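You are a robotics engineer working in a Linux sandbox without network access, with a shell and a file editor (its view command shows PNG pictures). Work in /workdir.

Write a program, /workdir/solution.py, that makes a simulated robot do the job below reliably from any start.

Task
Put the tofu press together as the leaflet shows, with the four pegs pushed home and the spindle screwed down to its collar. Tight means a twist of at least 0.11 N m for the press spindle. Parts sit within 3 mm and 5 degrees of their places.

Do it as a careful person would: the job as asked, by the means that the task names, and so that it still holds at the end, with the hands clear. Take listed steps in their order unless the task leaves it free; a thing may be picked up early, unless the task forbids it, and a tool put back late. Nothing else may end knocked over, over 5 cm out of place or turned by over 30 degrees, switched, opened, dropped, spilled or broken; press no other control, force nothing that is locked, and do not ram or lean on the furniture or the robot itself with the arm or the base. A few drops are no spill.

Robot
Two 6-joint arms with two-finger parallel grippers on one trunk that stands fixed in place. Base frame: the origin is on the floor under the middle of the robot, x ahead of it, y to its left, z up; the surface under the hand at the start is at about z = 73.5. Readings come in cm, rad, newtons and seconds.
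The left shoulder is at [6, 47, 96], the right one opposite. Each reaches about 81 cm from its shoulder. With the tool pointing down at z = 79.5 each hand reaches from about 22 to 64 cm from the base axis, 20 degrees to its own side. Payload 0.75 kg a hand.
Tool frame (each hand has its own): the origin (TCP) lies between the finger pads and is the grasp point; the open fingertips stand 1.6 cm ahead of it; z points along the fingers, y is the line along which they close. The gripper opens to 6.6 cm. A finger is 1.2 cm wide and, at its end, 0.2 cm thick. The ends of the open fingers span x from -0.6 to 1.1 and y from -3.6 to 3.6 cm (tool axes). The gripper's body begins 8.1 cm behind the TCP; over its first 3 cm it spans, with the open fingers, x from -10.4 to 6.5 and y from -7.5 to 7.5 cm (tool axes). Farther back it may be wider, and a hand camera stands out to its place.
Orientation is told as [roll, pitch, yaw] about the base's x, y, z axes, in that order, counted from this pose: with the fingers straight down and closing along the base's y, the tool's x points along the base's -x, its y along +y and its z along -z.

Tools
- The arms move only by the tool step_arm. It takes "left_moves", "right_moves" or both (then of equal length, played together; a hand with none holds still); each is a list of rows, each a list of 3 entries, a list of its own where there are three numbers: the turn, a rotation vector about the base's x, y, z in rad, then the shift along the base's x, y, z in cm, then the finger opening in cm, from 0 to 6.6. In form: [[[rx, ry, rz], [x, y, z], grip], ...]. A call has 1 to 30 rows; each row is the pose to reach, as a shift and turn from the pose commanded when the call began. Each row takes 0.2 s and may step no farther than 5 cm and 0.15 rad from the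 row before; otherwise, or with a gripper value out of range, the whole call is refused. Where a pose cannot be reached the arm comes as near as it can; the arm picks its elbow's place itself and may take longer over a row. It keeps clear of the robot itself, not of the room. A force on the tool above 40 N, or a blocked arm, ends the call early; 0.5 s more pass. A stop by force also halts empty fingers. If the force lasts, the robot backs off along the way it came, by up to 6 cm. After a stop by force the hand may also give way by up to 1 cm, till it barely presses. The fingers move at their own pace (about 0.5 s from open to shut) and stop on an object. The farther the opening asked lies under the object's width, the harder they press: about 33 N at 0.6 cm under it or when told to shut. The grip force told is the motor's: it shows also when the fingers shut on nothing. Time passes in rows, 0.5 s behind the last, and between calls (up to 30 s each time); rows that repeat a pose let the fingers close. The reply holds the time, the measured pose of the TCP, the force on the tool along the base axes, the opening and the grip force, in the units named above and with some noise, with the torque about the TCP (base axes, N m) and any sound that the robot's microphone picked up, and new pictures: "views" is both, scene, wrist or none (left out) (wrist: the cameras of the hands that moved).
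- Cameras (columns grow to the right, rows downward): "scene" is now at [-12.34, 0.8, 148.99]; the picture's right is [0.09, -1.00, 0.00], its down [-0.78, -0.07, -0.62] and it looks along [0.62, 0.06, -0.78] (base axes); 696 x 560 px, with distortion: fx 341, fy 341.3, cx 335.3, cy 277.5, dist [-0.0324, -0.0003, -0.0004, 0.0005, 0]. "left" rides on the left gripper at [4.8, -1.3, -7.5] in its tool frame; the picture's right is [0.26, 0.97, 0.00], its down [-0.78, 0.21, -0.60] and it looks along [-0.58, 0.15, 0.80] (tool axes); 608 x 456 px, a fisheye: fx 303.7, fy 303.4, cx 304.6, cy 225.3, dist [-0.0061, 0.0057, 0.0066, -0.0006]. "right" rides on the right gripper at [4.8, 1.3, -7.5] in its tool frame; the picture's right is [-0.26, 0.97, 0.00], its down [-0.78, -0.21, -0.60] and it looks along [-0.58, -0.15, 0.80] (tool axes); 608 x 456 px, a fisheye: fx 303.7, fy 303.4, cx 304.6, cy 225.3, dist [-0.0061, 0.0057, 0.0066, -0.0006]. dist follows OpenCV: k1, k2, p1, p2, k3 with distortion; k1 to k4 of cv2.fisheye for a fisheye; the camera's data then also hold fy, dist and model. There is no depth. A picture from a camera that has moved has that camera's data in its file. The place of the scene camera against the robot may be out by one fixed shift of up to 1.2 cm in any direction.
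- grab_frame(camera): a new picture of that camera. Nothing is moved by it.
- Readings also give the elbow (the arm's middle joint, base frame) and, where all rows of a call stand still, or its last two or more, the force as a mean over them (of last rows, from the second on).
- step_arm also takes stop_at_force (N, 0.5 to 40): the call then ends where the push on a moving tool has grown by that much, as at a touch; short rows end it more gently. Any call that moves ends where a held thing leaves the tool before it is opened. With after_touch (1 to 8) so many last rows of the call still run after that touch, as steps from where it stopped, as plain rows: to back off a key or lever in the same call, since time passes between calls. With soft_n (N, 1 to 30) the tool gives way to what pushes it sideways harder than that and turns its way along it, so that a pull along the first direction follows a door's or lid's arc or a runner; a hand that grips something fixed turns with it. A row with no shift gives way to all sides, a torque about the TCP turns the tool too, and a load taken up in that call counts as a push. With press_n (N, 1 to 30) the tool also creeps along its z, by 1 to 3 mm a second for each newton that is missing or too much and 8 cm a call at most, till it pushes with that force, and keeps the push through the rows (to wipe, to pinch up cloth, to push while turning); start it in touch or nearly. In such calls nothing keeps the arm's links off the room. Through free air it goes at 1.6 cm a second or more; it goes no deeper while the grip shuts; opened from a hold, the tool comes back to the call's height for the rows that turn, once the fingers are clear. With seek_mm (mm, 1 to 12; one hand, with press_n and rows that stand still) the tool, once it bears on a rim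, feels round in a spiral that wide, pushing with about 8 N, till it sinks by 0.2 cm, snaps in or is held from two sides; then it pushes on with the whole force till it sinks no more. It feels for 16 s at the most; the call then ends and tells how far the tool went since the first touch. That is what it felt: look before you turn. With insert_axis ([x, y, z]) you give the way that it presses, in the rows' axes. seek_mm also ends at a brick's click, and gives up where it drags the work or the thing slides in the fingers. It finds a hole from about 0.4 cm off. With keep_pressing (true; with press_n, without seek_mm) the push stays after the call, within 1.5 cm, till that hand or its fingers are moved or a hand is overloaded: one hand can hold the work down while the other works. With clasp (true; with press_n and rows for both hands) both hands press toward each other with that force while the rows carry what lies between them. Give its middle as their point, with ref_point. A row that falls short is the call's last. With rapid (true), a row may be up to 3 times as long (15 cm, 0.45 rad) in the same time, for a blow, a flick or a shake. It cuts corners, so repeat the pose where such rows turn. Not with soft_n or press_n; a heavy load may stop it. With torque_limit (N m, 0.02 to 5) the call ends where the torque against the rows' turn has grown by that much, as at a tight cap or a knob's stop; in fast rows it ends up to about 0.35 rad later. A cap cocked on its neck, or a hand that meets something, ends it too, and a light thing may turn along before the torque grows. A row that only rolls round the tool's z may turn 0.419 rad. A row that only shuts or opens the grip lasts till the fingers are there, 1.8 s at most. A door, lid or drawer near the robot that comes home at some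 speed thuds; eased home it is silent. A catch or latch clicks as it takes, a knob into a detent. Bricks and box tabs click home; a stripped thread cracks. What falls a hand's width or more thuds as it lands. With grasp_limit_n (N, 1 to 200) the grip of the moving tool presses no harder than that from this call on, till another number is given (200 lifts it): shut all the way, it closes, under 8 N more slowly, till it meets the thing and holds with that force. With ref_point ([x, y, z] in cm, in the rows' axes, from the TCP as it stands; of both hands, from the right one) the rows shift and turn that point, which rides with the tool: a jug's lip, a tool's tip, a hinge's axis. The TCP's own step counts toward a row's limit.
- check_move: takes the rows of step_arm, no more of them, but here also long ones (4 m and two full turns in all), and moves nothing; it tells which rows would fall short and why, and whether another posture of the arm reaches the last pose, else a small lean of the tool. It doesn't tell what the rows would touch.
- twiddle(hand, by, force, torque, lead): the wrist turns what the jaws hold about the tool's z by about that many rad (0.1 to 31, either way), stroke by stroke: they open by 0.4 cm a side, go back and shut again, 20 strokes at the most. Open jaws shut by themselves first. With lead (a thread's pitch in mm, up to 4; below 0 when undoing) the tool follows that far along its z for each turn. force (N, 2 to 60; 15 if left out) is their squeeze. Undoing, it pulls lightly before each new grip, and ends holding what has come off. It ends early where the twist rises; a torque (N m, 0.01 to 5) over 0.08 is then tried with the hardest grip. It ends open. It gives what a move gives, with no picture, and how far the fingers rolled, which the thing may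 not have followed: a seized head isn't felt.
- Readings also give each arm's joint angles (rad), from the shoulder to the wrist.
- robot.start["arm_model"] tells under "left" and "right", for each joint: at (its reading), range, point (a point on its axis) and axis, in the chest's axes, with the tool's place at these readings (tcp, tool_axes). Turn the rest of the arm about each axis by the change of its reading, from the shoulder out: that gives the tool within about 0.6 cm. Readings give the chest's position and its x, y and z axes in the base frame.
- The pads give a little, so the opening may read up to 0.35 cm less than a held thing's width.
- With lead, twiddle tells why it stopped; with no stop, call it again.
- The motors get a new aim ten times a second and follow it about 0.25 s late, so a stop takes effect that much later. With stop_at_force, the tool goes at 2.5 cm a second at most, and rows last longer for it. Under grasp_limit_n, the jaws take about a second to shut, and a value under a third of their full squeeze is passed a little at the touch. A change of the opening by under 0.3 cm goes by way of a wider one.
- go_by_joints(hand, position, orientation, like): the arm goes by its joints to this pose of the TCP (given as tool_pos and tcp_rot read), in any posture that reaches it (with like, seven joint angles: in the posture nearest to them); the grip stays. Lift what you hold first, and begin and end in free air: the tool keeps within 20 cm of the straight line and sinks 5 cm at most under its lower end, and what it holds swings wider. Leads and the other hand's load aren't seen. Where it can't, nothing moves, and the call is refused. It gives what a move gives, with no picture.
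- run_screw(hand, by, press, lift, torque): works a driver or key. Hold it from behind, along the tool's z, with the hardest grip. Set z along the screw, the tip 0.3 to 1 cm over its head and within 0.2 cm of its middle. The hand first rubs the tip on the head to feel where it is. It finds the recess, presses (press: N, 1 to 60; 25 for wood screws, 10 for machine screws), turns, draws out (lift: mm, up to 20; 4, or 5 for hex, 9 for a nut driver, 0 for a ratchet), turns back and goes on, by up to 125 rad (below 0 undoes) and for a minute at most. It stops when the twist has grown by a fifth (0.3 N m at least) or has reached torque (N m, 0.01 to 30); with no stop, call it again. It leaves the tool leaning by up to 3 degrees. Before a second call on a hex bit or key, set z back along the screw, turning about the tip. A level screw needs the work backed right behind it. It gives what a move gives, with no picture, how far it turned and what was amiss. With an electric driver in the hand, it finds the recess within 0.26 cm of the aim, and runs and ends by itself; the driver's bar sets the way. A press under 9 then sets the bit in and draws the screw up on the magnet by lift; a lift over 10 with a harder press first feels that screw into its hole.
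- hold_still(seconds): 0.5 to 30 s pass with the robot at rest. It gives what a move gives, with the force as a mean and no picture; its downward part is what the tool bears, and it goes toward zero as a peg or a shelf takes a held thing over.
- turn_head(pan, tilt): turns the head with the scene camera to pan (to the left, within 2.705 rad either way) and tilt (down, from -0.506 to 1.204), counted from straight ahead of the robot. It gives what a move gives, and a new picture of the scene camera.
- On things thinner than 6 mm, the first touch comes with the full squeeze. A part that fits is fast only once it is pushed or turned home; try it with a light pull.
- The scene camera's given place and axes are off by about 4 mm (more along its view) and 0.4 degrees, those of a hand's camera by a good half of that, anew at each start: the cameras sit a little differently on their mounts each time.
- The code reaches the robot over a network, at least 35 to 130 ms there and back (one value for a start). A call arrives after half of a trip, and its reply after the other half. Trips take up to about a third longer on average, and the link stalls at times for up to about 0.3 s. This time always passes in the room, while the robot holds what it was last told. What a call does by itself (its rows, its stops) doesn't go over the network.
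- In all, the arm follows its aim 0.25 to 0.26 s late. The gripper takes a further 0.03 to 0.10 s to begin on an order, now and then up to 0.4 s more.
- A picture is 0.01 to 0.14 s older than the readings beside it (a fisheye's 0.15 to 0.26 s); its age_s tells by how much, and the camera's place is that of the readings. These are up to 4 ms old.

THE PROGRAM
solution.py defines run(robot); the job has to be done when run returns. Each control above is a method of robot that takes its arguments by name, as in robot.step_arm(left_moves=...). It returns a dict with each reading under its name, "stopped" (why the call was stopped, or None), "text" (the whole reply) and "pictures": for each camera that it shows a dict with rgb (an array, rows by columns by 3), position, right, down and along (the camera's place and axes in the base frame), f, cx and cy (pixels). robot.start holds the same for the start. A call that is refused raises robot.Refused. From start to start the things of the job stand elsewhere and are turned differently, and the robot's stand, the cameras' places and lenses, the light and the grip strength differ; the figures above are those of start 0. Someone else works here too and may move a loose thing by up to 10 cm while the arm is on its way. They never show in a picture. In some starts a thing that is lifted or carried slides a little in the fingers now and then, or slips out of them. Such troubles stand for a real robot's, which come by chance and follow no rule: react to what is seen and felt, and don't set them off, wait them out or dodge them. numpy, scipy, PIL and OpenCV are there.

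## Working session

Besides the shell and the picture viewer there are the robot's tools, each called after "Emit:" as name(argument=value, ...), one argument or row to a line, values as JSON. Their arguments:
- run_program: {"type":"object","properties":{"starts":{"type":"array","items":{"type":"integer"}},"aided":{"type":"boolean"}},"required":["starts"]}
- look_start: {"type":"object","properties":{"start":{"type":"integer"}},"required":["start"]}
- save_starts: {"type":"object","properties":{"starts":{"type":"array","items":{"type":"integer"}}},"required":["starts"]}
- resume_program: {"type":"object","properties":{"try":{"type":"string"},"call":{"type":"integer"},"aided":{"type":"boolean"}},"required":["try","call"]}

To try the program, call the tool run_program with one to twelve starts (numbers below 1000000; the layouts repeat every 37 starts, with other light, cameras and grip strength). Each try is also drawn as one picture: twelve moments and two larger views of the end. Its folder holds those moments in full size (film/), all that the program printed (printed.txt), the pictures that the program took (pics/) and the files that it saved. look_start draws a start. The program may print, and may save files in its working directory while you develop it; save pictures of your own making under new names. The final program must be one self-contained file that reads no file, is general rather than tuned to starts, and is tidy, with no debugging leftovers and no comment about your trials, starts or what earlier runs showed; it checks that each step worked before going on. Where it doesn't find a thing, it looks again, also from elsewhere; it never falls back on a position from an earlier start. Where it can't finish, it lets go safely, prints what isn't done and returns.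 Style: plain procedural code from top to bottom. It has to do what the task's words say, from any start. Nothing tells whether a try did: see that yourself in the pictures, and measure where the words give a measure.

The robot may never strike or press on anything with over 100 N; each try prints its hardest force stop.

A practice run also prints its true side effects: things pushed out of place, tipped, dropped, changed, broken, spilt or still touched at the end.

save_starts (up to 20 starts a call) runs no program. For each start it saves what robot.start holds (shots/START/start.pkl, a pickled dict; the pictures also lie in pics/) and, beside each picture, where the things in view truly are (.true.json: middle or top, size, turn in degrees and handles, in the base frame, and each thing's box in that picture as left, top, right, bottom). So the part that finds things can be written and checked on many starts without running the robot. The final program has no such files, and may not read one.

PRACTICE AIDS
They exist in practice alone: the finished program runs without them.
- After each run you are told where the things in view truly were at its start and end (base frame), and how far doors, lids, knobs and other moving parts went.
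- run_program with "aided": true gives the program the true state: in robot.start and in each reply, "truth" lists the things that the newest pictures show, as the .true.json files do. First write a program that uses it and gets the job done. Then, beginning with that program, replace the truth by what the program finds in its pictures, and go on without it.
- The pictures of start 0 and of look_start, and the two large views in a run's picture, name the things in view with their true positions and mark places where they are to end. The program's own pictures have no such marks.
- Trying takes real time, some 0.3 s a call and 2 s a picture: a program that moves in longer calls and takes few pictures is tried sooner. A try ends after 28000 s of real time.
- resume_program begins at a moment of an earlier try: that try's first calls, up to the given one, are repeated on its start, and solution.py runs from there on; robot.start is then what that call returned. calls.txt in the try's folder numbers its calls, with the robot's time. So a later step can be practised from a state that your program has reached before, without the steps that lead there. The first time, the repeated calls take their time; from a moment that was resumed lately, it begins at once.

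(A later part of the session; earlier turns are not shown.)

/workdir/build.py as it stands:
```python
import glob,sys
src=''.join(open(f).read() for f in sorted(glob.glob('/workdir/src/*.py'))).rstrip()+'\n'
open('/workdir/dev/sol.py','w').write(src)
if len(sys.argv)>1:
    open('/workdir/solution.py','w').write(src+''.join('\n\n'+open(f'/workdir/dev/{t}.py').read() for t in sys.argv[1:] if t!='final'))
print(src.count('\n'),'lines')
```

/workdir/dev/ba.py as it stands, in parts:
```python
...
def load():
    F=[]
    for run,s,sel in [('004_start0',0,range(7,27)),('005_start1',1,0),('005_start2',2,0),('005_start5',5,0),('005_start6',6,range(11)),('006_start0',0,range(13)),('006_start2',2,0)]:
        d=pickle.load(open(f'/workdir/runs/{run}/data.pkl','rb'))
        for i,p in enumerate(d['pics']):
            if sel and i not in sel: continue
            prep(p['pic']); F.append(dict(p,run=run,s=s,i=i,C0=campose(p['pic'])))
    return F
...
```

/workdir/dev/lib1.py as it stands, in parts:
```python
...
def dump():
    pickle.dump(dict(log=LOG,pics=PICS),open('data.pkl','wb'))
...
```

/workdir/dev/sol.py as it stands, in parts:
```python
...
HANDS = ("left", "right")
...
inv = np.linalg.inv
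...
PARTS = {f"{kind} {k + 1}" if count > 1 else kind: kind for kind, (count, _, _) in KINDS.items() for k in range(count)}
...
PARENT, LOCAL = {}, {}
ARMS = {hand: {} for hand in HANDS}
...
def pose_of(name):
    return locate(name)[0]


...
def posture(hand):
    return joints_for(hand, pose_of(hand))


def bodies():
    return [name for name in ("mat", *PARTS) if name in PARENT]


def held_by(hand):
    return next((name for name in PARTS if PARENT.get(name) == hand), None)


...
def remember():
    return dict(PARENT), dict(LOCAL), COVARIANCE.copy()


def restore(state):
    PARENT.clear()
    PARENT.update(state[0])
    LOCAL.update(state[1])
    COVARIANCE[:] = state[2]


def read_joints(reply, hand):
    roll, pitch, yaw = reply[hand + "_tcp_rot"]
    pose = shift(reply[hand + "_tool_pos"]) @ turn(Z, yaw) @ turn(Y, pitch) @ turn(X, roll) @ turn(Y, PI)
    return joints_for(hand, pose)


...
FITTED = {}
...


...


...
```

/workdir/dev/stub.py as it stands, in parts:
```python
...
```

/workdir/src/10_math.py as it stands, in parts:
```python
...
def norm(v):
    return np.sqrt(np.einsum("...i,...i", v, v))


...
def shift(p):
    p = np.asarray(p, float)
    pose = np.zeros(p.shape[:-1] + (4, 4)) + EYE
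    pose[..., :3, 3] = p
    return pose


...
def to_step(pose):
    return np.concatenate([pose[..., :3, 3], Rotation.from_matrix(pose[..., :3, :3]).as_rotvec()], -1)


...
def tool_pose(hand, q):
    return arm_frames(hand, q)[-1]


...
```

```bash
    if nodes is None and not held_by(other) and norm(goal - parking(hand)) > 0:
        travel(robot, other, parking(other))
    for _ in range(2):
        nodes = route(hand, goal, size) if nodes is None else nodes
    if nodes is None:
        raise RuntimeError(f"the {hand} arm finds no clear way")
    path = [nodes[0]]
    for node in nodes[1:]:
        path += list(np.linspace(path[-1], node, row_count(hand, path[-1], node, 3.9, 0.125) + 1)[1:])
    if not held_by(hand):
        arm["grip"] = opening
    follow(robot, hand, [0.65 * path[0] + 0.35 * path[1], *path[1:-1], 0.3 * path[-2] + 0.7 * path[-1], path[-1]])


E
cat > 65_look.py <<'E'
# ---------------------------------------------------------------- looking

SLIP = np.array([0.1, 0.01, 0.1, 0.003, 0.03, 0.003])
JOLT = np.array([0.1, 0.1, 0.1, 0.02, 0.02, 0.02])


def is_seen(quality, name):
    return name in quality and quality[name][0] > 10 and quality[name][1] > 0.5


def regain(name, pictures):
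    """Find a part again that is not where it was thought to be."""
    pose, parent = pose_of(name), PARENT[name]
    if parent in HANDS:
        pad = pose_of(parent) @ shift(PAD)
        loosen(name, 3 * SLIP, pad)
        starts = pad @ from_step(RANDOM.normal(size=(16, 6)) * 5 * SLIP) @ inv(pad) @ pose
    else:
        spread = RESTING if parent == "mat" else 3 * JOLT
        loosen(name, spread, shift(pose[:3, 3]))
        starts = jiggle(np.tile(pose, (8, 1, 1)), spread)
    if fit_from(pictures, name, [pose, *starts]) > 0.5:
        return True
    return parent == "mat" and find(name, pictures, True) and is_seen(fit(pictures, [name]), name)


def look(robot, cameras=HANDS):
    """Take pictures and correct the estimate by them; returns them and how well each body matched."""
    rest(robot)
    pictures = [prepare(robot.grab_frame(camera=camera)["pictures"][camera], camera) for camera in cameras]
    for hand in HANDS:
        wander(hand, 0.03)
        if held_by(hand):
            loosen(held_by(hand), SLIP, pose_of(hand) @ shift(PAD))
    for name in bodies()[1:]:
        loosen(name, JOLT / 12)
    before, changed = remember(), False
    quality = fit(pictures, bodies())
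    for name in bodies()[1:]:
        if quality[name][0] > 20 and not is_seen(quality, name):
            fitted = remember()
            if regain(name, pictures):
                before[1][name], changed = LOCAL[name], True
                before[2][SLOTS[name], SLOTS[name]] += np.diag(np.square(2 * JOLT))
            else:
                restore(fitted)
    if changed:
        restore(before)
        quality = fit(pictures, bodies())
    return [pin(picture) for picture in pictures], quality


def look_at(robot, hand, points, distance):
    """Look down on some points with a free hand."""
    q = plan_view(hand, [points], [distance, 1.2 * distance], (0.1, 0.35, 0.6, 0.85))
    if q is not None:
        travel(robot, hand, q)


def survey(robot, names, any_way):
    """Look the whole mat over, from above and with both hands, and find the named parts on it."""
    for hand in HANDS:
        travel(robot, hand, parking(hand))
    pictures = look(robot, ["scene"])[0]
    for hand, x, y in (("left", -10, 25), ("right", -12, -28), ("right", 8, -22), ("left", -4, 0)):
        patch = grid(np.linspace(-14, 14, 8), np.linspace(-18, 18, 10), [2]) + (x, y, 0)
        look_at(robot, hand, at(pose_of("mat"), patch), 36)
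        pictures += look(robot, [hand])[0]
    for name in names:
        PARENT.pop(name, None)
    for name in names:
        if not find_in_rack(name, pictures) and not find(name, pictures, any_way):
            find(name, pictures, True)
    fit(pictures, bodies())


def get_bearings(robot):
    """Find the mat and the large parts with the scene camera, and both hands by those."""
    for hand in HANDS:
        start = posture(hand)
        above = start - [0, 0.2, 0, 0, 0, 0]
        follow(robot, hand, [above, parking(hand)])
    for pan, tilt in ((0, 0.85), (0.15, 0.75), (-0.15, 0.95)):
        reply = robot.turn_head(pan=pan, tilt=tilt)
        take_readings(reply)
        for name in bodies():
            del PARENT[name]
        put("scene camera", None, stated_pose(reply["pictures"]["scene"]), [0.7] * 3 + [0.008] * 3)
        picture = prepare(reply["pictures"]["scene"], "scene")
        if find_mat(picture):
            for name in sorted(PARTS, reverse=True):
                find_in_rack(name, [picture])
            if find("bed", [picture]):
                break
    else:
        raise RuntimeError("the bed is not to be seen")
    for name in ("beam", "lid"):
        find(name, [picture])
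    fit([picture], bodies())
    for hand in HANDS:
        look_at(robot, hand, at(pose_of("bed"), model("bed")["points"][::4]) + (0, 8 * SIDE[hand], 0), 42)
        rest(robot)
        find_hand(hand, prepare(robot.grab_frame(camera=hand)["pictures"][hand], hand))


E
cat > 70_task.py <<'E'
# ---------------------------------------------------------------- the leaflet

def job(label, kind, seat, depth, hover, tips, guides=()):
    """One part to fit.

    It goes in along its own -z to its seat in the bed's axes, from a height (hover) through one
    at which its tips meet their holes (depth). Guides are the earlier jobs whose parts it goes
    into or onto, one for each tip.
    """
    return dict(label=label, kind=kind, seat=seat, depth=depth, hover=hover, tips=np.array(tips, float), guides=guides)


def leaflet():
    ends, origin = (("left", -1), ("right", 1)), [(0, 0, 0)]
    jobs = [job(f"{end} upright", "upright", shift((a * SOCKET_X, 0, PLATE)), 3.6, 5.4, [(-1.5, 0, 0), (1.5, 0, 0)])
            for end, a in ends]
    jobs += [job(f"lower {end} peg", "peg", shift((a * SOCKET_X, PEG_SHANK - 1.84, PLATE + LOWER_HOLE)) @ turn(X, PI / 2),
                 PEG_SHANK, 6.2, origin) for end, a in ends]
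    jobs += [job(f"{end} slat", "slat", shift((a * SLAT_X, 0, PLATE)), 1.05, 2.8, [(0, -2.2, 0), (0, 2.2, 0)])
             for end, a in ends]
    jobs += [job(f"{end} long side", "long side", shift((0, b * LONG_Y, PLATE)), 0.7, 3.2, [(-4.5, 0, 0), (4.5, 0, 0)])
             for end, b in (("far", 1), ("near", -1))]
    jobs += [job(f"{end} short side", "short side", shift((a * SHORT_X, 0, PLATE)) @ turn(Z, PI / 2), 3.0, 7.5,
                 [(-LONG_Y, 0, 1.5), (LONG_Y, 0, 1.5)], ("near long side", "far long side")) for end, a in ends]
    jobs += [job("lid", "lid", shift((0, 0, PLATE + 1.6)), 4.4, 6.0, [(-5.8, 0, 0), (5.8, 0, 0)],
                 ("left short side", "right short side")),
             job("block", "block", shift((0, 0, PLATE + 5.8)), 1.0, 2.6, origin, ("lid",)),
             job("beam", "beam", shift((0, 0, PLATE + SHOULDER_Z)), 4.6, 6.2, [(-SOCKET_X, 0, 0), (SOCKET_X, 0, 0)],
                 ("left upright", "right upright"))]
    jobs += [job(f"upper {end} peg", "peg", shift((a * SOCKET_X, PEG_SHANK - 1, PLATE + UPPER_HOLE)) @ turn(X, PI / 2),
                 PEG_SHANK, 6.2, origin, (f"{end} upright",)) for end, a in ends]
    return jobs + [job("spindle", "spindle", shift((0, 0, PLATE + SHOULDER_Z + BEAM_TOP - COLLAR_Z)), COLLAR_Z, 6.7,
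                       origin, ("beam",))]


JOBS = {entry["label"]: entry for entry in leaflet()}
FITTED = {}


def nearest_twin(name, pose):
    """Of the poses in which a part looks the same, the one nearest to how it is turned now."""
    twins = pose @ symmetries(name)
    return twins[np.argmax((twins[:, :3, :3] * pose_of(name)[:3, :3]).sum((1, 2)))]


def seat_of(job):
    """A job's seat in the base frame, with the bed's y pointing away from the robot."""
    bed = pose_of("bed")
    return bed @ turn(Z, PI * (bed[X, Y] < 0)) @ job["seat"]


def goal_of(job):
    """A job's seat, shifted and turned by as much as its guides stand off theirs."""
    seat, tips, moved = seat_of(job), job["tips"], []
    for tip, label in zip(tips, job["guides"]):
        name = FITTED[label]
        moved.append(at(inv(seat) @ pose_of(name) @ inv(nearest_twin(name, seat_of(JOBS[label]))) @ seat, tip[None])[0])
    if not moved:
        return seat
    span = moved[-1] - moved[0]
    return seat @ shift(np.mean(moved - tips, 0) * [1, 1, len(moved) == 1]) @ turn(Z, np.arctan2(span[Y], span[X]))


def misfit(name, job):
    """How high a part stands over its goal, how far its tips are off sideways, and how far it leans."""
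    error = inv(nearest_twin(name, goal_of(job))) @ pose_of(name)
    off = at(error, job["tips"]) - job["tips"]
    return off[:, Z].mean(), norm(off[:, :2]).max(), np.arccos(min(1, error[Z, Z]))


def is_home(name, job):
    height, aside, lean = misfit(name, job)
    return abs(height) < (COLLAR_Z - THREAD_Z + 0.5 if job["kind"] == "spindle" else 0.2) and aside < 0.3 and lean < 0.07


# ---------------------------------------------------------------- handling parts

def grip(robot, hand, name, grasp, width):
    """Shut the fingers on a part and check that they have it."""
    set_grip(robot, hand, 0)
    pad = pose_of(hand) @ shift(PAD)
    loosen(name, [0.08, 0.3, 0.08, 0.1, 0.02, 0.1], pad)
    if not width - 0.6 < ARMS[hand]["width"] < width + 0.3:
        raise RuntimeError(f"the {hand} hand missed the {PARTS[name]}")
    ARMS[hand]["holding"] = width
    attach(name, hand)
    slid = to_step(LOCAL[name] @ grasp) * [1, 0, 1, 0, 1, 0]
    constrain(hand, name, grasp @ inv(from_step(slid)), [9, 0.04, 9, 0.015, 9, 0.015])


def take(robot, hand, name, grasp, width):
    """Come up to a part, make sure that it is still there, and grip it."""
    planned = pose_of(name) @ grasp
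    cameras = HANDS if PARENT[name] in HANDS else [hand]
    travel(robot, hand, joints_for(hand, planned @ shift((0, 0, -STANDOFF))), jaw_opening(hand, name, planned, width))
    if not is_seen(look(robot, cameras)[1], name) and PARENT[name] not in HANDS:
        del PARENT[name]
        raise RuntimeError(f"the {PARTS[name]} is no longer where it was")
    moved = to_step(inv(planned) @ pose_of(name) @ grasp)
    if norm(moved[:3]) > 1.2 or norm(moved[3:]) > 0.25:
        raise RuntimeError(f"the {PARTS[name]} has moved")
    settle(robot, hand, pose_of(name) @ grasp @ shift((0, 0, -3.3)), 0.2)
    settle(robot, hand, pose_of(name) @ grasp @ shift((0, 0, -0.6)), 0.3)
    look(robot, cameras)
    if norm(to_step(inv(pose_of(hand)) @ pose_of(name) @ grasp)[:3]) > 1.6:
        raise RuntimeError(f"the {PARTS[name]} has moved")
    settle(robot, hand, pose_of(name) @ grasp, 0.1)
    grip(robot, hand, name, grasp, width)


def back_off(robot, hand, name):
    """Open the fingers round a part and draw the hand back along them."""
    set_grip(robot, hand, jaw_opening(hand, name, pose_of(hand), ARMS[hand]["holding"]))
    glide(robot, hand, pose_of(hand) @ shift((0, 0, -STANDOFF)))


def lift(robot, hand):
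    """Raise a hand straight up until it and its load are well clear."""
    tools = shift(grid([0], [0], np.arange(2, 13))) @ pose_of(hand)
    q = joints_for(hand, tools)
    gaps = np.minimum(2, room(hand, q, ARMS[hand]["width"])) - 9 * np.cumsum(leeway(q) < 0)
    glide(robot, hand, tools[np.argmax(gaps - 0.03 * np.arange(len(q)))])


def hand_over(robot, name, job):
    """Pass a part to the other hand, in a grasp that suits the job if there is one."""
    giver, (tools, widths, penalties) = PARENT[name], GRASPS[PARTS[name]]
    costs = np.minimum(final_costs(OTHER[giver], name, job), penalties + 20)
    _, _, taken, pose = best_handover(name, giver, inv(LOCAL[name])[None], [ARMS[giver]["holding"]], np.zeros(1), costs)
    if pose is None:
        raise RuntimeError(f"the {PARTS[name]} cannot be handed over")
    travel(robot, giver, joints_for(giver, pose @ inv(LOCAL[name])))
    take(robot, OTHER[giver], name, tools[taken], widths[taken[1]])
    back_off(robot, giver, name)


def tool_at(name, job, height):
    """The tool's pose that holds a part at a height over its goal."""
    return nearest_twin(name, goal_of(job)) @ shift((0, 0, height)) @ inv(LOCAL[name])


def watch(robot, name, job):
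    """Bring the free hand's camera to where it sees a part meet its place."""
    hand = PARENT[name]
    tips, mouth = at(pose_of(name), job["tips"]), at(goal_of(job), job["tips"] + (0, 0, job["depth"]))
    own = at(pose_of(name), model(name)["points"])
    press = np.vstack([at(pose_of(other), model(other)["points"]) for other in ["bed", *FITTED.values()]])
    groups = [points[np.argsort(norm(points - spot))[:count]] for points, spots, count in
              ((own, tips, 50), (press, mouth, 80)) for spot in spots]
    seated = tool_at(name, job, 0)
    sweep = joints_for(hand, np.array([pose_of(hand), seated, seated @ shift((0, 0, -STANDOFF))]))
    lines = [mouth.mean(0) - pose_of(hand + " camera")[:3, 3]]
    q = plan_view(OTHER[hand], groups, (16, 20, 25, 32), (0.4, 0.65, 0.9, 1.15), sweep, lines)
    travel(robot, OTHER[hand], parking(OTHER[hand]) if q is None else q)


def line_up(robot, name, job):
    """Hold a part just over the mouth of its place, as exactly as the cameras can tell."""
    hand = PARENT[name]
    for _ in range(4):
        settle(robot, hand, tool_at(name, job, job["depth"] + 0.3), 0.05, at(LOCAL[name], job["tips"]))
        look(robot)
        if misfit(name, job)[1] < 0.05:
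            break


def push_in(robot, name, job):
    """Lower a part in short steps until it is home or stops following."""
    hand, aim, looked = PARENT[name], misfit(name, job)[0], False
    floor = COLLAR_Z - THREAD_Z - 0.6 if job["kind"] == "spindle" else -0.3
    while aim > floor and misfit(name, job)[0] - aim < 0.6:
        aim = max(floor, aim - (0.8 if looked else 0.3))
        glide(robot, hand, tool_at(name, job, aim), 0.4, touching=True)
        if aim < job["depth"] - 0.5 and not looked:
            looked = True
            loosen("bed", JOLT * FLAT)
            look(robot)
    loosen("bed", JOLT * FLAT)
    look(robot)
    return is_home(name, job)


def place(robot, name, job, goal):
    """Carry a part to its place, push it home and let go."""
    hand = PARENT[name]
    travel(robot, hand, joints_for(hand, goal @ shift((0, 0, job["hover"])) @ inv(LOCAL[name])))
    watch(robot, name, job)
    look(robot)
    for _ in range(4):
        line_up(robot, name, job)
        if push_in(robot, name, job):
            break
    else:
        raise RuntimeError(f"the {job['label']} does not go in")
    glide(robot, hand, pose_of(hand), touching=True)
    attach(name, "bed")
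    back_off(robot, hand, name)
    loosen(name, JOLT)
    loosen("bed", JOLT * FLAT)
    look(robot)


def fit_part(robot, job):
    """Take a job's next step from how things stand; True once its part is seen to be home."""
    spare = [name for name in PARTS if PARTS[name] == job["kind"] and name not in FITTED.values()]
    known = [name for name in spare if name in PARENT]
    held = [name for name in known if PARENT[name] in HANDS]
    home = [name for name in known if name not in held and is_home(name, job)]
    if home:
        FITTED[job["label"]] = home[0]
    elif held:
        name, hand = held[0], PARENT[held[0]]
        costs = placing_costs(hand, name, job, symmetries(name) @ inv(LOCAL[name]), ARMS[hand]["holding"])
        if costs.min() < np.inf:
            place(robot, name, job, goal_of(job) @ symmetries(name)[costs.argmin()])
        else:
            hand_over(robot, name, job)
    elif known:
        name, hand, grasp, width = plan_pick(job, known)
        take(robot, hand, name, grasp, width)
        lift(robot, hand)
    else:
        survey(robot, [name for name in PARTS if name not in PARENT], True)
    return bool(home)


def tighten(robot):
    return True


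def run(robot):
    begin_estimate(robot.start)
    begin_arms()
    FITTED.clear()
    get_bearings(robot)
    survey(robot, [name for name in PARTS if name not in PARENT], False)
    assemble(robot)


def assemble(robot):
    for job in JOBS.values():
        if job["label"] not in FITTED and not do_job(robot, job):
            print("Not done:", job["label"])
            return


def do_job(robot, job):
    setbacks = 0
    for _ in range(20):
        try:
            if fit_part(robot, job):
                return True
        except RuntimeError as setback:
            print(f"{job['label']}: {setback}")
            setbacks += 1
            if setbacks > 2:
                break
    return False
E
cd ..; python build.py; cd dev; cat > stub.py <<'E'
"""kinematic stub with perfect perception: tests planning only"""
from dv import *
import sys
class Robot:
    Refused=ValueError
    def __init__(s,st):
        s.start=st;s.T={h:tool_pose(h,read_joints(st,h)+SAG) for h in HANDS};s.q={h:read_joints(st,h) for h in HANDS};s.w={h:6.6 for h in HANDS};s.t=0;s.n=0;s.obj={h:0 for h in HANDS}
    def reply(s):
        r=dict(stopped=None,text='',t=s.t)
        for h in HANDS:
            T=tool_pose(h,s.q[h]);r[h+'_tool_pos']=T[:3,3];r[h+'_tcp_rot']=Rotation.from_matrix((T@turn(Y,PI))[:3,:3]).as_euler('xyz');r[h+'_grip_width']=s.w[h];r[h+'_ft_torque']=[0,0,0];r[h+'_force']=[0,0,0]
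        return r
    def step_arm(s,**k):
        for h in HANDS:
            rows=k.get(h+'_moves')
            if not rows: continue
            assert len(rows)<=30;T0=s.T[h]
            for a,b,g in rows:
                T=shift(T0[:3,3]+b);T[:3,:3]=Rotation.from_rotvec(a).as_matrix()@T0[:3,:3];d=to_step(inv(s.T[h])@T);assert norm(d[:3])<5 and norm(d[3:])<.15,d
                s.T[h]=T;c=joints_for(h,T)-SAG;s.q[h]=np.clip(s.q[h],c-BAND,c+BAND);s.w[h]=g if g>0 else s.obj[h]
            n=len(rows)
        s.t+=.2*n+.6;s.n+=1
        return s.reply()
LOG=[]
def look(robot,cameras=HANDS,*a,**k): robot.t+=.9;robot.pics+=len(cameras);return [],{n:(99,.9) for n in bodies()}
sol.look=look
g0=sol.grip
def grip(robot,hand,name,grasp,width,*a):
    robot.obj[hand]=width;g0(robot,hand,name,grasp,width,*a);LOG.append(hand[0].upper()+'%d'%np.degrees(np.arccos(-pose_of(hand)[2,2])))
sol.grip=grip
b0=sol.back_off
def back_off(robot,hand,name,*a):
    if PARENT[name]=='bed':
        q=posture(hand);LOG.append('>%d'%np.degrees(np.arccos(-pose_of(hand)[2,2]))+('!%.1f'%strain(q) if strain(q)>1 else ''))
    b0(robot,hand,name,*a)
sol.back_off=back_off
SP=pickle.load(open('/workdir/dev/spindles.pkl','rb')) if os.path.exists('/workdir/dev/spindles.pkl') else {}
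def setup(s):
    st=pickle.load(open(f'/workdir/shots/{s}/start.pkl','rb'));r=Robot(st);r.pics=0;tr=truth(s)
    begin_estimate(st);begin_arms();FITTED.clear()
    for n,T in tr.items(): put(n,None if n=='mat' else 'mat',T,JOLT)
    rng=np.random.default_rng(s)
    for n in PARTS:
        while n not in PARENT:
            p=at(tr['mat'],rng.uniform((-22,-42,0),(14,-2,0))[None])
            if all(body_distance(m,at(inv(pose_of(m)),p+(0,0,2.5)))[0]>(2.4 if m=='mat' else 4) for m in bodies()): put(n,'mat',shift(p[0])@turn(Z,rng.uniform(0,6)),JOLT)
    for h in HANDS: follow(r,h,[parking(h)])
    return r
if __name__=='__main__':
  for s in map(int,sys.argv[1:]):
    r=setup(s);t=time.time();LOG.clear()
    for j in JOBS.values():
        LOG.append(' '+j['kind'][:3]+':')
        if not do_job(r,j): LOG.append('FAIL');break
    print(s,f'cpu{time.time()-t:.0f} t{r.t:.0f} p{r.pics}',''.join(LOG),flush=True)
E
(timeout 500 python stub.py 1 4 > o1.txt 2>&1 &  timeout 500 python stub.py 0 10 > o2.txt 2>&1; wait); cat o1.txt o2.txt
```

```text
1605 lines
Traceback (most recent call last):
  File "/workdir/dev/stub.py", line 2, in <module>
    from dv import *
  File "/workdir/dev/dv.py", line 4, in <module>
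    import sol
  File "/workdir/dev/sol.py", line 979, in <module>
    GRASPS = {kind: grasps_of(name) for name, kind in PARTS.items()}
                    ~~~~~~~~~^^^^^^
  File "/workdir/dev/sol.py", line 969, in grasps_of
    for point, axis, width, penalty in GRIPS[PARTS[name]]:
                                       ~~~~~^^^^^^^^^^^^^
KeyError: 'bed'
Traceback (most recent call last):
  File "/workdir/dev/stub.py", line 2, in <module>
    from dv import *
  File "/workdir/dev/dv.py", line 4, in <module>
    import sol
  File "/workdir/dev/sol.py", line 979, in <module>
    GRASPS = {kind: grasps_of(name) for name, kind in PARTS.items()}
                    ~~~~~~~~~^^^^^^
  File "/workdir/dev/sol.py", line 969, in grasps_of
    for point, axis, width, penalty in GRIPS[PARTS[name]]:
                                       ~~~~~^^^^^^^^^^^^^
KeyError: 'bed'
```

```bash
cd /workdir; sed -i 's/for name, kind in PARTS.items()}/for name, kind in PARTS.items() if kind in GRIPS}/' src/50_plan.py; python build.py; wc -l src/*; cd dev; (timeout 500 python stub.py 1 4 > o1.txt 2>&1 &  timeout 500 python stub.py 0 10 > o2.txt 2>&1; wait); tail -n 12 o1.txt o2.txt
```

```text
1605 lines
  166 src/10_math.py
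  161 src/20_models.py
  132 src/30_state.py
  215 src/40_vision.py
  183 src/45_search.py
  266 src/50_plan.py
  119 src/60_motion.py
  105 src/65_look.py
  258 src/70_task.py
 1605 total
==> o1.txt <==
left upright: the left upright does not go in
left upright: the left upright does not go in
left upright: the left upright does not go in
1 cpu2 t203 p80  upr:R80FAIL
left upright: the left upright does not go in
left upright: the left upright does not go in
left upright: the left upright does not go in
4 cpu2 t220 p84  upr:R59L47FAIL

==> o2.txt <==
left upright: the left upright does not go in
left upright: the left upright does not go in
left upright: the left upright does not go in
0 cpu2 t227 p84  upr:R70L94FAIL
left upright: the left upright does not go in
left upright: the left upright does not go in
left upright: the left upright does not go in
10 cpu1 t195 p80  upr:L50FAIL
```

```bash
cd /workdir/dev; cat > t4.py <<'E'
from stub import *
r=setup(1);j=JOBS['left upright']
f0=sol.follow
def follow(robot,hand,path,**k):
    o=f0(robot,hand,path,**k);n=held_by(hand)
    print(hand,len(path),(posture(hand)-path[-1])*1000,np.array(misfit(n,j)) if n else '');
    if robot.n>40: sys.exit()
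    return o
sol.follow=follow
do_job(r,j)
E
python t4.py
```

```text
right 27 [ 0.  0. -0. -0. -0.  0.] 
right 2 [ 0.  0.  0. -0.  0.  0.] 
right 3 [ 0. -0.  0. -0. -0.  0.] 
right 1 [ 0. -0.  0.  0.  0. -0.] 
right 4 [-0.  0. -0.  0.  0. -0.] [ 2.    37.937  0.   ]
right 48 [ 0.  0.  0.  0.  0. -0.] [5.4 0.  0. ]
left 26 [ 0.    -0.     0.     0.284 -0.    -0.   ] 
right 2 [-0.  0. -0. -0.  0.  0.] [3.9 0.  0. ]
right 1 [-0. -0.  0.  0. -0. -0.] [3.6 0.  0. ]
right 1 [ 0.  0.  0.  0. -0. -0.] [3.3 0.  0. ]
right 1 [ 0. -0.  0.  0. -0. -0.] [3. 0. 0.]
right 2 [-0.  0. -0. -0. -0.  0.] [2.2 0.  0. ]
right 2 [-0.   -0.    0.    0.   -0.06 -0.  ] [1.4   0.001 0.   ]
right 2 [-0.     0.     0.194 -0.    -0.308  0.   ] [0.59  0.006 0.   ]
right 2 [-0.     0.     0.     0.    -0.716 -0.   ] [-0.203  0.017  0.   ]
right 1 [-0.  0.  0.  0. -0. -0.] [-0.3  0.   0. ]
right 4 [-0.  0. -0. -0.  0.  0.] [3.9 0.  0. ]
right 1 [-0.    -0.     0.     0.     0.198 -0.   ] [3.601 0.005 0.   ]
right 1 [-0.     0.    -0.    -0.     0.357  0.   ] [3.301 0.009 0.   ]
right 1 [-0. -0.  0.  0. -0. -0.] [3. 0. 0.]
right 2 [-0.  0. -0. -0.  0.  0.] [2.2 0.  0. ]
right 2 [-0.    0.    0.    0.   -0.06 -0.  ] [1.4   0.001 0.   ]
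right 2 [-0.    -0.     0.194  0.    -0.308 -0.   ] [0.59  0.006 0.   ]
right 2 [-0.     0.     0.     0.    -0.716  0.   ] [-0.203  0.017  0.   ]
right 1 [-0.  0. -0. -0. -0.  0.] [-0.3  0.   0. ]
right 4 [-0.  0.  0.  0.  0.  0.] [3.9 0.  0. ]
right 1 [-0.    -0.     0.     0.     0.198 -0.   ] [3.601 0.005 0.   ]
right 1 [-0.     0.    -0.     0.     0.357 -0.   ] [3.301 0.009 0.   ]
right 1 [-0.  0. -0. -0.  0.  0.] [3. 0. 0.]
right 3 [-0.  0. -0. -0.  0.  0.] [2.2 0.  0. ]
right 2 [-0.    0.   -0.    0.   -0.06 -0.  ] [1.4   0.001 0.   ]
right 2 [-0.     0.     0.194 -0.    -0.308  0.   ] [0.59  0.006 0.   ]
right 2 [-0.    -0.     0.     0.    -0.716 -0.   ] [-0.203  0.017  0.   ]
right 1 [-0.  0. -0. -0. -0.  0.] [-0.3  0.   0. ]
right 4 [-0. -0.  0.  0. -0. -0.] [3.9 0.  0. ]
right 1 [-0.     0.    -0.     0.     0.198 -0.   ] [3.601 0.005 0.   ]
right 1 [-0.     0.    -0.     0.     0.357 -0.   ] [3.301 0.009 0.   ]
```

```bash
cd /workdir; sed -i 's/    return abs(height) < (COLLAR_Z/    return -0.5 < height < (COLLAR_Z/' src/70_task.py; python build.py; cd dev; python - <<'E'
s=open('stub.py').read()
s=s.replace("    b0(robot,hand,name,*a)\n","    b0(robot,hand,name,*a)\n    if PARENT[name]=='bed': LOCAL[name]=LOCAL[name]@shift((0,0,.3))\n")
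open('stub.py','w').write(s)
E
(timeout 550 python stub.py 1 4 18 21 29 5 > o1.txt 2>&1 &  timeout 550 python stub.py 0 10 19 7 25 14 > o2.txt 2>&1; wait); tail -n 30 o1.txt o2.txt
```

```text
1605 lines
==> o1.txt <==
right slat: no hand can grip the slat
right slat: no hand can grip the slat
right slat: no hand can grip the slat
1 cpu14 t315 p72  upr:R80>80 upr:R49>50 peg:R20L73>30 peg:R19L90>31 sla:R39L59>40 sla:FAIL
right upright: no hand can grip the upright
right upright: no hand can grip the upright
right upright: no hand can grip the upright
4 cpu1 t71 p16  upr:R59L52>49 upr:FAIL
18 cpu20 t610 p166  upr:R79L87>59 upr:R79>79 peg:R19L73>33 peg:R20L52>42 sla:L29>29 sla:R39L78>39 lon:L0R100L95R76L95R84L87R100L87R84L56R92L95R92L95R100L87R92L71R108FAIL
right slat: no hand can grip the slat
right slat: no hand can grip the slat
right slat: no hand can grip the slat
21 cpu11 t311 p76  upr:R29L50>69 upr:R30>30 peg:R20L79>35 peg:R9L68>42 sla:R50L69>29 sla:FAIL
29 cpu27 t697 p158  upr:R59>59 upr:R30>30 peg:R20L78>29 peg:L45R53>42 sla:R29>29 sla:R19>19 lon:L0R92L75R104L66R123L87R100L79R38L42R108L82R100L87R92L75R54L91R92FAIL
5 cpu24 t619 p158  upr:R70>70 upr:R29>30 peg:R19L76>29 peg:L45R58>33 sla:R40>40 sla:R30>30 lon:L0R108L71R37L86R84L95R92L95R76L95R84L95R94L66R92L95R76L95R84FAIL

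==> o2.txt <==
0 cpu32 t969 p240  upr:R70L94>69 upr:R29>29 peg:R20L76>29 peg:R19L41>31 sla:R0L79R102L56R90L65>10 sla:R9L56R94>30 lon:L20>19 lon:L10>9 sho:L39>39 sho:L39>39 lid:L10>10 blo:R30>30 bea:L19>19 peg:R19L99>10 peg:R19L59>51 spi:R60>60!1.3
10 cpu43 t1132 p278  upr:L49>49 upr:R30>30 peg:R19L97>35 peg:R20L83>24 sla:L40>40 sla:R39L59>40 lon:L10>10 lon:L9>9 sho:L40>39 sho:L40>39 lid:L9>9 blo:R49>49 bea:L9>9 peg:R20L68>0 peg:R20L76>29 spi:R40L87R87L63R106L41R94L31R60L20R94L47R57L77R100L46R84L47R91L39FAIL
far long side: the right arm finds no clear way
19 cpu34 t714 p162  upr:R60L87>60 upr:R30>30 peg:R19L73>30 peg:R20L78>41 sla:R50L39>20 sla:R39>40 lon:L0R74L68R52L88R111L92R47L85R109L59R82L49R109L59R99L75R64L91FAIL
7 cpu40 t824 p212  upr:R80>80 upr:R50>50 peg:R19L67>29 peg:R20L90>31 sla:R10L37>59 sla:R40>40 lon:L29>29!1.6 lon:L10>9 sho:L39>39 sho:L40>39 lid:L20>19 blo:R29>30 bea:L29>29 peg:R9L99>10 peg:R9L66>51 spi:R50>50
right slat: no hand can grip the slat
right slat: no hand can grip the slat
right slat: no hand can grip the slat
25 cpu13 t255 p72  upr:R50L42>50 upr:R30>30 peg:R10L48>33 peg:R10L59>24 sla:L19>19 sla:FAIL
14 cpu61 t1150 p286  upr:L50>50 upr:R30>30 peg:R19L93>35 peg:R10L59>24 sla:L40>40 sla:R0L57R81L10>29 lon:L9>9 lon:L9>9 sho:L40>39 sho:L40>39 lid:L9>9 blo:R59>59 bea:L9>9 peg:R20L80>9 peg:R20L73>29 spi:R30L65R53L65R53L79R67L37R84L47R94L47R80L26R61L55R72L73R65L73FAIL
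```

```bash
cd /workdir; cat > dev/tail.py <<'E'
# ================= DEV ONLY =================
import pickle, time, traceback, copy, os, sys, builtins
cv2.setNumThreads(1)
np.set_printoptions(precision=2, suppress=True, linewidth=200)
DEV = dict(n=0, t=0, job=None, pics=0, truth={}, resume=None, stop=None)
def dlog(*a):
    with open('log.txt', 'a') as f: builtins.print(f"{DEV['n']:4d} {DEV['t']:6.1f}", *a, file=f)
def ddump(fn, o):
    with open(fn, 'ab') as f: pickle.dump(o, f)
def print(*a):
    dlog('PRINT', *a)
    if 'ot done' in str(a[0]): builtins.print(*a)
def dstate():
    p, l, c = remember()
    return dict(parent=p, local=l, cov=c, arms=copy.deepcopy(ARMS), fitted=dict(FITTED), n=DEV['n'], job=DEV['job'])
class Spy:
    def __init__(s, r): s.r = r; s.start = r.start; s.Refused = r.Refused
    def __getattr__(s, k):
        def call(**kw):
            o = getattr(s.r, k)(**kw); DEV['n'] += 1; DEV['t'] = o.get('t', DEV['t'])
            ddump('calls.pkl', dict(n=DEV['n'], k=k, kw=kw, who=sys._getframe(1).f_code.co_name, arms=copy.deepcopy(ARMS), r={a: b for a, b in o.items() if a != 'pictures'}))
            for c, p in (o.get('pictures') or {}).items():
                os.makedirs('p', exist_ok=True)
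                pickle.dump(dict(cam=c, pic=dict(p, rgb=cv2.imencode('.jpg', p['rgb'][:, :, ::-1], [1, 96, cv2.IMWRITE_JPEG_SAMPLING_FACTOR, cv2.IMWRITE_JPEG_SAMPLING_FACTOR_444])[1]), state=dstate(), truth=o.get('truth')), open(f"p/{DEV['n']:04d}.pkl", 'wb'))
            for l in o.get('text', '').split('\n'):
                if any(w in l.lower() for w in ('sound', 'heard', 'micro', 'reach', 'stop', 'short', 'clear')): dlog('TEXT', l[:300])
            return o
        return call
def _wrap(name, after):
    f = globals()[name]
    def g(*a, **k):
        t = time.process_time(); o = f(*a, **k); after(o, time.process_time() - t, *a, **k); return o
    globals()[name] = g
def _mis():
    j = JOBS.get(DEV['job']); o = ''
    for n in PARTS:
        if j and n in PARENT and 'bed' in PARENT and PARTS[n] == j['kind'] and PARENT[n] != 'mat' and (n not in FITTED.values() or n == 'spindle'):
            e = to_step(inv(nearest_twin(n, goal_of(j))) @ pose_of(n))
            if norm(e[:3]) < 12: o += f" mis{e[:3]}{np.degrees(e[3:]).round(1)}"
    return o
def _follow(o, t, robot, hand, path, touching=False, **k):
    e = pose_of(hand)[:3, 3] - tool_pose(hand, np.array(path[-1]))[:3, 3]; f = sys._getframe(2)
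    dlog(f"{f.f_back.f_code.co_name}.{f.f_code.co_name} {hand[0]} n{len(path)} e{e} F{o[hand + '_force']} M{o[hand + '_ft_torque']} w{o[hand + '_grip_width']}" + _mis())
def _look(o, t, robot, *a, **k):
    q = o[1]; j = JOBS.get(DEV['job'])
    dlog('LOOK', ''.join(p['camera'][0] for p in o[0]), f'{t:.1f}s', ' '.join(f"{n}:{a:.0f}/{b:.2f}" for n, (a, b) in q.items() if a > 8 and (b < .55 or n == 'bed' or j and PARTS.get(n) == j['kind'])), 'bed', to_step(LOCAL['bed'])[[0, 1, 5]] * [1, 1, 57.3] if 'bed' in PARENT else '', _mis())
_wrap('follow', _follow); _wrap('look', _look)
_wrap('regain', lambda o, t, name, *a: dlog('REGAIN', name, o))
_wrap('grip', lambda o, t, robot, hand, name, grasp, width, *a: dlog('GRIP', hand, name, 'w', ARMS[hand]['width'], width, 'at', grasp[:3, 3], 'z', grasp[:3, 2], 'tilt', int(np.degrees(np.arccos(-pose_of(hand)[2, 2]))), 'off', to_step(LOCAL[name] @ grasp)))
_wrap('survey', lambda o, t, *a: dlog('SURVEY', f'{t:.1f}s', {n: pose_of(n)[:3, 3].round(1).tolist() + [round(float(pose_of(n)[2, 2]), 1)] for n in bodies()}, [LOCAL[h + ' joints'] * 1000 for h in HANDS]))
_do_job, _run = do_job, run
def do_job(robot, job):
    if job['label'] == DEV['stop']: raise SystemError('stop')
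    DEV['job'] = job['label']; dlog('JOB', job['label']); pickle.dump(dict(dstate(), t=DEV['t']), open(f"ck_{DEV['n']}.pkl", 'wb'))
    return _do_job(robot, job)
def run(robot):
    spy = Spy(robot); t0 = time.time()
    try:
        if robot.start['t'] > 1:
            import glob
            cks = [pickle.load(open(f, 'rb')) for f in glob.glob('/workdir/dev/resume/*.pkl')]
            s = min(cks, key=lambda s: sum(norm(s['arms'][h]['read'] - read_joints(robot.start, h)) for h in HANDS))
            restore((s['parent'], s['local'], s['cov'])); FITTED.update(s['fitted']); DEV['n'] = s['n']
            for h in HANDS: ARMS[h].update(s['arms'][h])
            (DEV['resume'] or assemble)(spy)
        else: _run(spy)
    except Exception:
        dlog(traceback.format_exc()); builtins.print(traceback.format_exc()[-150:])
    pickle.dump(dstate(), open('end.pkl', 'wb'))
    dlog('END', len(FITTED), f'wall {time.time() - t0:.0f} cpu {time.process_time():.0f}')
E
cat > dev/stop1.py <<'E'
DEV['stop']='far long side'
E
python build.py tail stop1
```

```text
1605 lines
```

Emit:
run_program(
  starts=[0,7,10,2],
  aided=true,
)

```text
start 0: the program ran to its end; ended at 654 s after 534 calls; force stops 2, the hardest at 41 N; side effects: none; picture: runs/007_start0/film.png
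truly, at the start (base frame, cm): press bed middle [48.9, 5.1, 77.5], turned -84.0 degrees; long mould side middle [46.0, 43.5, 78.0], turned 0.0 degrees; short mould side middle [46.0, 34.5, 78.0], turned 0.0 degrees; drain slat middle [53.4, -40.0, 75.5], turned 100.0 degrees; press upright middle [60.9, -14.7, 83.5], turned 144.0 degrees; long mould side middle [46.0, 39.0, 78.0], turned 0.0 degrees; short mould side middle [46.0, 30.0, 78.0], turned 0.0 degrees; drain slat middle [49.1, -30.2, 75.5], turned 117.0 degrees; press upright middle [67.3, -19.9, 83.5], turned -73.0 degrees; locking peg middle [34.7, -17.5, 76.4], turned -90.0 degrees; locking peg middle [34.7, -22.5, 76.4], turned -90.0 degrees; locking peg middle [34.7, -27.5, 76.4], turned -90.0 degrees; locking peg middle [34.7, -32.5, 76.4], turned -90.0 degrees; press lid middle [33.8, 2.5, 77.3], turned -90.0 degrees; round pressure block middle [66.6, -26.7, 76.7], turned -118.0 degrees; press beam middle [46.0, 23.0, 75.8], turned 0.0 degrees
truly, at the end (base frame, cm): press bed middle [49.0, 5.1, 77.5], turned -84.0 degrees; long mould side middle [46.0, 43.5, 78.0], turned 0.0 degrees; short mould side middle [46.0, 34.5, 78.0], turned 0.0 degrees; drain slat middle [53.4, -40.0, 75.5], turned 100.0 degrees; press upright middle [47.8, 16.5, 85.5], turned -84.0 degrees; long mould side middle [46.0, 39.0, 78.0], turned 0.0 degrees; short mould side middle [46.0, 30.0, 78.0], turned 0.0 degrees; drain slat middle [48.7, 8.1, 77.5], turned 96.0 degrees; press upright middle [50.3, -6.3, 85.5], turned -84.0 degrees; locking peg middle [34.9, -17.5, 76.4], turned -92.0 degrees; locking peg middle [34.7, -22.4, 76.4], turned -91.0 degrees; locking peg middle [49.6, -6.3, 78.6], turned 96.0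 degrees; locking peg middle [47.1, 16.4, 78.7], turned 96.0 degrees; press lid middle [33.8, 2.5, 77.3], turned -90.0 degrees; round pressure block middle [66.6, -26.7, 76.7], turned -118.0 degrees; press beam middle [46.0, 23.0, 75.8], turned 0.0 degrees
Not done: right slat

start 7: the program ran to its end; ended at 598 s after 528 calls; force stops 3, the hardest at 40 N; side effects: none; picture: runs/007_start7/film.png
truly, at the start (base frame, cm): press bed middle [48.0, 2.5, 77.5], turned -90.0 degrees; long mould side middle [46.0, 43.5, 78.0], turned 0.0 degrees; short mould side middle [46.0, 34.5, 78.0], turned 0.0 degrees; drain slat middle [65.3, -13.9, 75.5], turned -40.0 degrees; press upright middle [31.5, -39.1, 83.5], turned -15.0 degrees; long mould side middle [46.0, 39.0, 78.0], turned 0.0 degrees; short mould side middle [46.0, 30.0, 78.0], turned 0.0 degrees; drain slat middle [45.3, -19.7, 75.5], turned -40.0 degrees; press upright middle [36.6, -37.7, 83.5], turned -76.0 degrees; locking peg middle [34.7, -17.5, 76.4], turned -90.0 degrees; locking peg middle [34.7, -22.5, 76.4], turned -90.0 degrees; locking peg middle [34.7, -27.5, 76.4], turned -90.0 degrees; locking peg middle [34.7, -32.5, 76.4], turned -90.0 degrees; press lid middle [32.8, -0.5, 77.3], turned 1.0 degrees; round pressure block middle [42.2, -39.1, 76.7], turned 169.0 degrees; press beam middle [60.9, 14.2, 75.8], turned -92.0 degrees
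truly, at the end (base frame, cm): press bed middle [48.1, 2.5, 77.5], turned -90.0 degrees; long mould side middle [46.0, 43.5, 78.0], turned 0.0 degrees; short mould side middle [46.0, 34.5, 78.0], turned 0.0 degrees; drain slat middle [48.1, -0.6, 77.5], turned -90.0 degrees; press upright middle [48.0, -9.0, 85.5], turned 90.0 degrees; long mould side middle [46.0, 39.0, 78.0], turned 0.0 degrees; short mould side middle [46.0, 30.0, 78.0], turned 0.0 degrees; drain slat middle [48.2, 5.7, 77.5], turned 90.0 degrees; press upright middle [48.2, 14.0, 85.5], turned 90.0 degrees; locking peg middle [47.3, -9.1, 78.7], turned 81.0 degrees; locking peg middle [34.7, -22.5, 76.4], turned -92.0 degrees; locking peg middle [34.8, -27.4, 76.4], turned -92.0 degrees; locking peg middle [47.6, 13.9, 78.6], turned -90.0 degrees; press lid middle [32.8, -0.5, 77.3], turned 1.0 degrees; round pressure block middle [42.2, -39.1, 76.7], turned 170.0 degrees; press beam middle [60.9, 14.2, 75.8], turned -92.0 degrees
 do_job
    if job['label'] == DEV['stop']: raise SystemError('stop')
                                    ^^^^^^^^^^^^^^^^^^^^^^^^^
SystemError: stop

start 10: the program ran to its end; ended at 488 s after 431 calls; force stops 3, the hardest at 40 N; side effects: none; picture: runs/007_start10/film.png
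truly, at the start (base frame, cm): press bed middle [48.0, 12.5, 77.5], turned -90.0 degrees; long mould side middle [46.0, 53.5, 78.0], turned 0.0 degrees; short mould side middle [46.0, 44.5, 78.0], turned 0.0 degrees; drain slat middle [63.3, 6.3, 75.5], turned -120.0 degrees; press upright middle [50.0, -8.8, 83.5], turned -117.0 degrees; long mould side middle [46.0, 49.0, 78.0], turned 0.0 degrees; short mould side middle [46.0, 40.0, 78.0], turned 0.0 degrees; drain slat middle [65.4, -13.5, 75.5], turned 85.0 degrees; press upright middle [51.1, -24.4, 83.5], turned 177.0 degrees; locking peg middle [34.7, -7.5, 76.4], turned -90.0 degrees; locking peg middle [34.7, -12.5, 76.4], turned -90.0 degrees; locking peg middle [34.7, -17.5, 76.4], turned -90.0 degrees; locking peg middle [34.7, -22.5, 76.4], turned -90.0 degrees; press lid middle [33.2, 14.9, 77.3], turned -85.0 degrees; round pressure block middle [42.1, -16.4, 76.7], turned 43.0 degrees; press beam middle [46.0, 33.0, 75.8], turned 0.0 degrees
truly, at the end (base frame, cm): press bed middle [48.1, 12.5, 77.5], turned -90.0 degrees; long mould side middle [46.0, 53.5, 78.0], turned 0.0 degrees; short mould side middle [46.0, 44.5, 78.0], turned 0.0 degrees; drain slat middle [48.1, 15.5, 77.5], turned -90.0 degrees; press upright middle [48.1, 24.0, 85.5], turned -89.0 degrees; long mould side middle [46.0, 49.0, 78.0], turned 0.0 degrees; short mould side middle [46.0, 40.0, 78.0], turned 0.0 degrees; drain slat middle [70.0, -8.6, 75.5], turned 91.0 degrees; press upright middle [48.1, 1.0, 85.5], turned -90.0 degrees; locking peg middle [47.4, 23.9, 78.6], turned 90.0 degrees; locking peg middle [47.4, 0.9, 78.6], turned 90.0 degrees; locking peg middle [34.7, -17.4, 76.4], turned -91.0 degrees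; locking peg middle [35.0, -22.5, 76.4], turned 92.0 degrees; press lid middle [33.2, 14.9, 77.3], turned -85.0 degrees; round pressure block middle [42.1, -16.4, 76.7], turned 43.0 degrees; press beam middle [46.0, 33.0, 75.8], turned 0.0 degrees
Not done: right slat

start 2: the program ran to its end; ended at 684 s after 631 calls; force stops 0; side effects: none; picture: runs/007_start2/film.png
truly, at the start (base frame, cm): press bed middle [48.0, 2.5, 77.5], turned -90.0 degrees; long mould side middle [46.0, 43.5, 78.0], turned 0.0 degrees; short mould side middle [46.0, 34.5, 78.0], turned 0.0 degrees; drain slat middle [45.0, -18.5, 75.5], turned -90.0 degrees; press upright middle [32.2, -37.9, 83.5], turned 172.0 degrees; long mould side middle [46.0, 39.0, 78.0], turned 0.0 degrees; short mould side middle [46.0, 30.0, 78.0], turned 0.0 degrees; drain slat middle [65.5, -39.0, 75.5], turned -4.0 degrees; press upright middle [67.1, -22.3, 83.5], turned -173.0 degrees; locking peg middle [34.7, -17.5, 76.4], turned -90.0 degrees; locking peg middle [34.7, -22.5, 76.4], turned -90.0 degrees; locking peg middle [34.7, -27.5, 76.4], turned -90.0 degrees; locking peg middle [34.7, -32.5, 76.4], turned -90.0 degrees; press lid middle [33.8, 2.5, 77.3], turned -90.0 degrees; round pressure block middle [37.5, -37.6, 76.7], turned -28.0 degrees; press beam middle [46.0, 23.0, 75.8], turned 0.0 degrees
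truly, at the end (base frame, cm): press bed middle [48.1, 2.5, 77.5], turned -89.0 degrees; long mould side middle [46.0, 43.5, 78.0], turned 0.0 degrees; short mould side middle [46.0, 34.5, 78.0], turned 0.0 degrees; drain slat middle [48.2, 5.6, 77.5], turned -89.0 degrees; press upright middle [48.2, -9.0, 85.5], turned 91.0 degrees; long mould side middle [46.0, 39.0, 78.0], turned 0.0 degrees; short mould side middle [46.0, 30.0, 78.0], turned 0.0 degrees; drain slat middle [48.2, -0.6, 77.5], turned -89.0 degrees; press upright middle [48.1, 14.0, 85.5], turned -89.0 degrees; locking peg middle [34.7, -17.4, 76.4], turned -92.0 degrees; locking peg middle [34.7, -22.4, 76.4], turned -92.0 degrees; locking peg middle [47.6, -9.0, 78.6], turned -89.0 degrees; locking peg middle [47.4, 14.0, 78.6], turned 90.0 degrees; press lid middle [33.8, 2.5, 77.3], turned -90.0 degrees; round pressure block middle [37.5, -37.6, 76.7], turned -28.0 degrees; press beam middle [46.0, 23.0, 75.8], turned 0.0 degrees
 do_job
    if job['label'] == DEV['stop']: raise SystemError('stop')
                                    ^^^^^^^^^^^^^^^^^^^^^^^^^
SystemError: stop
```

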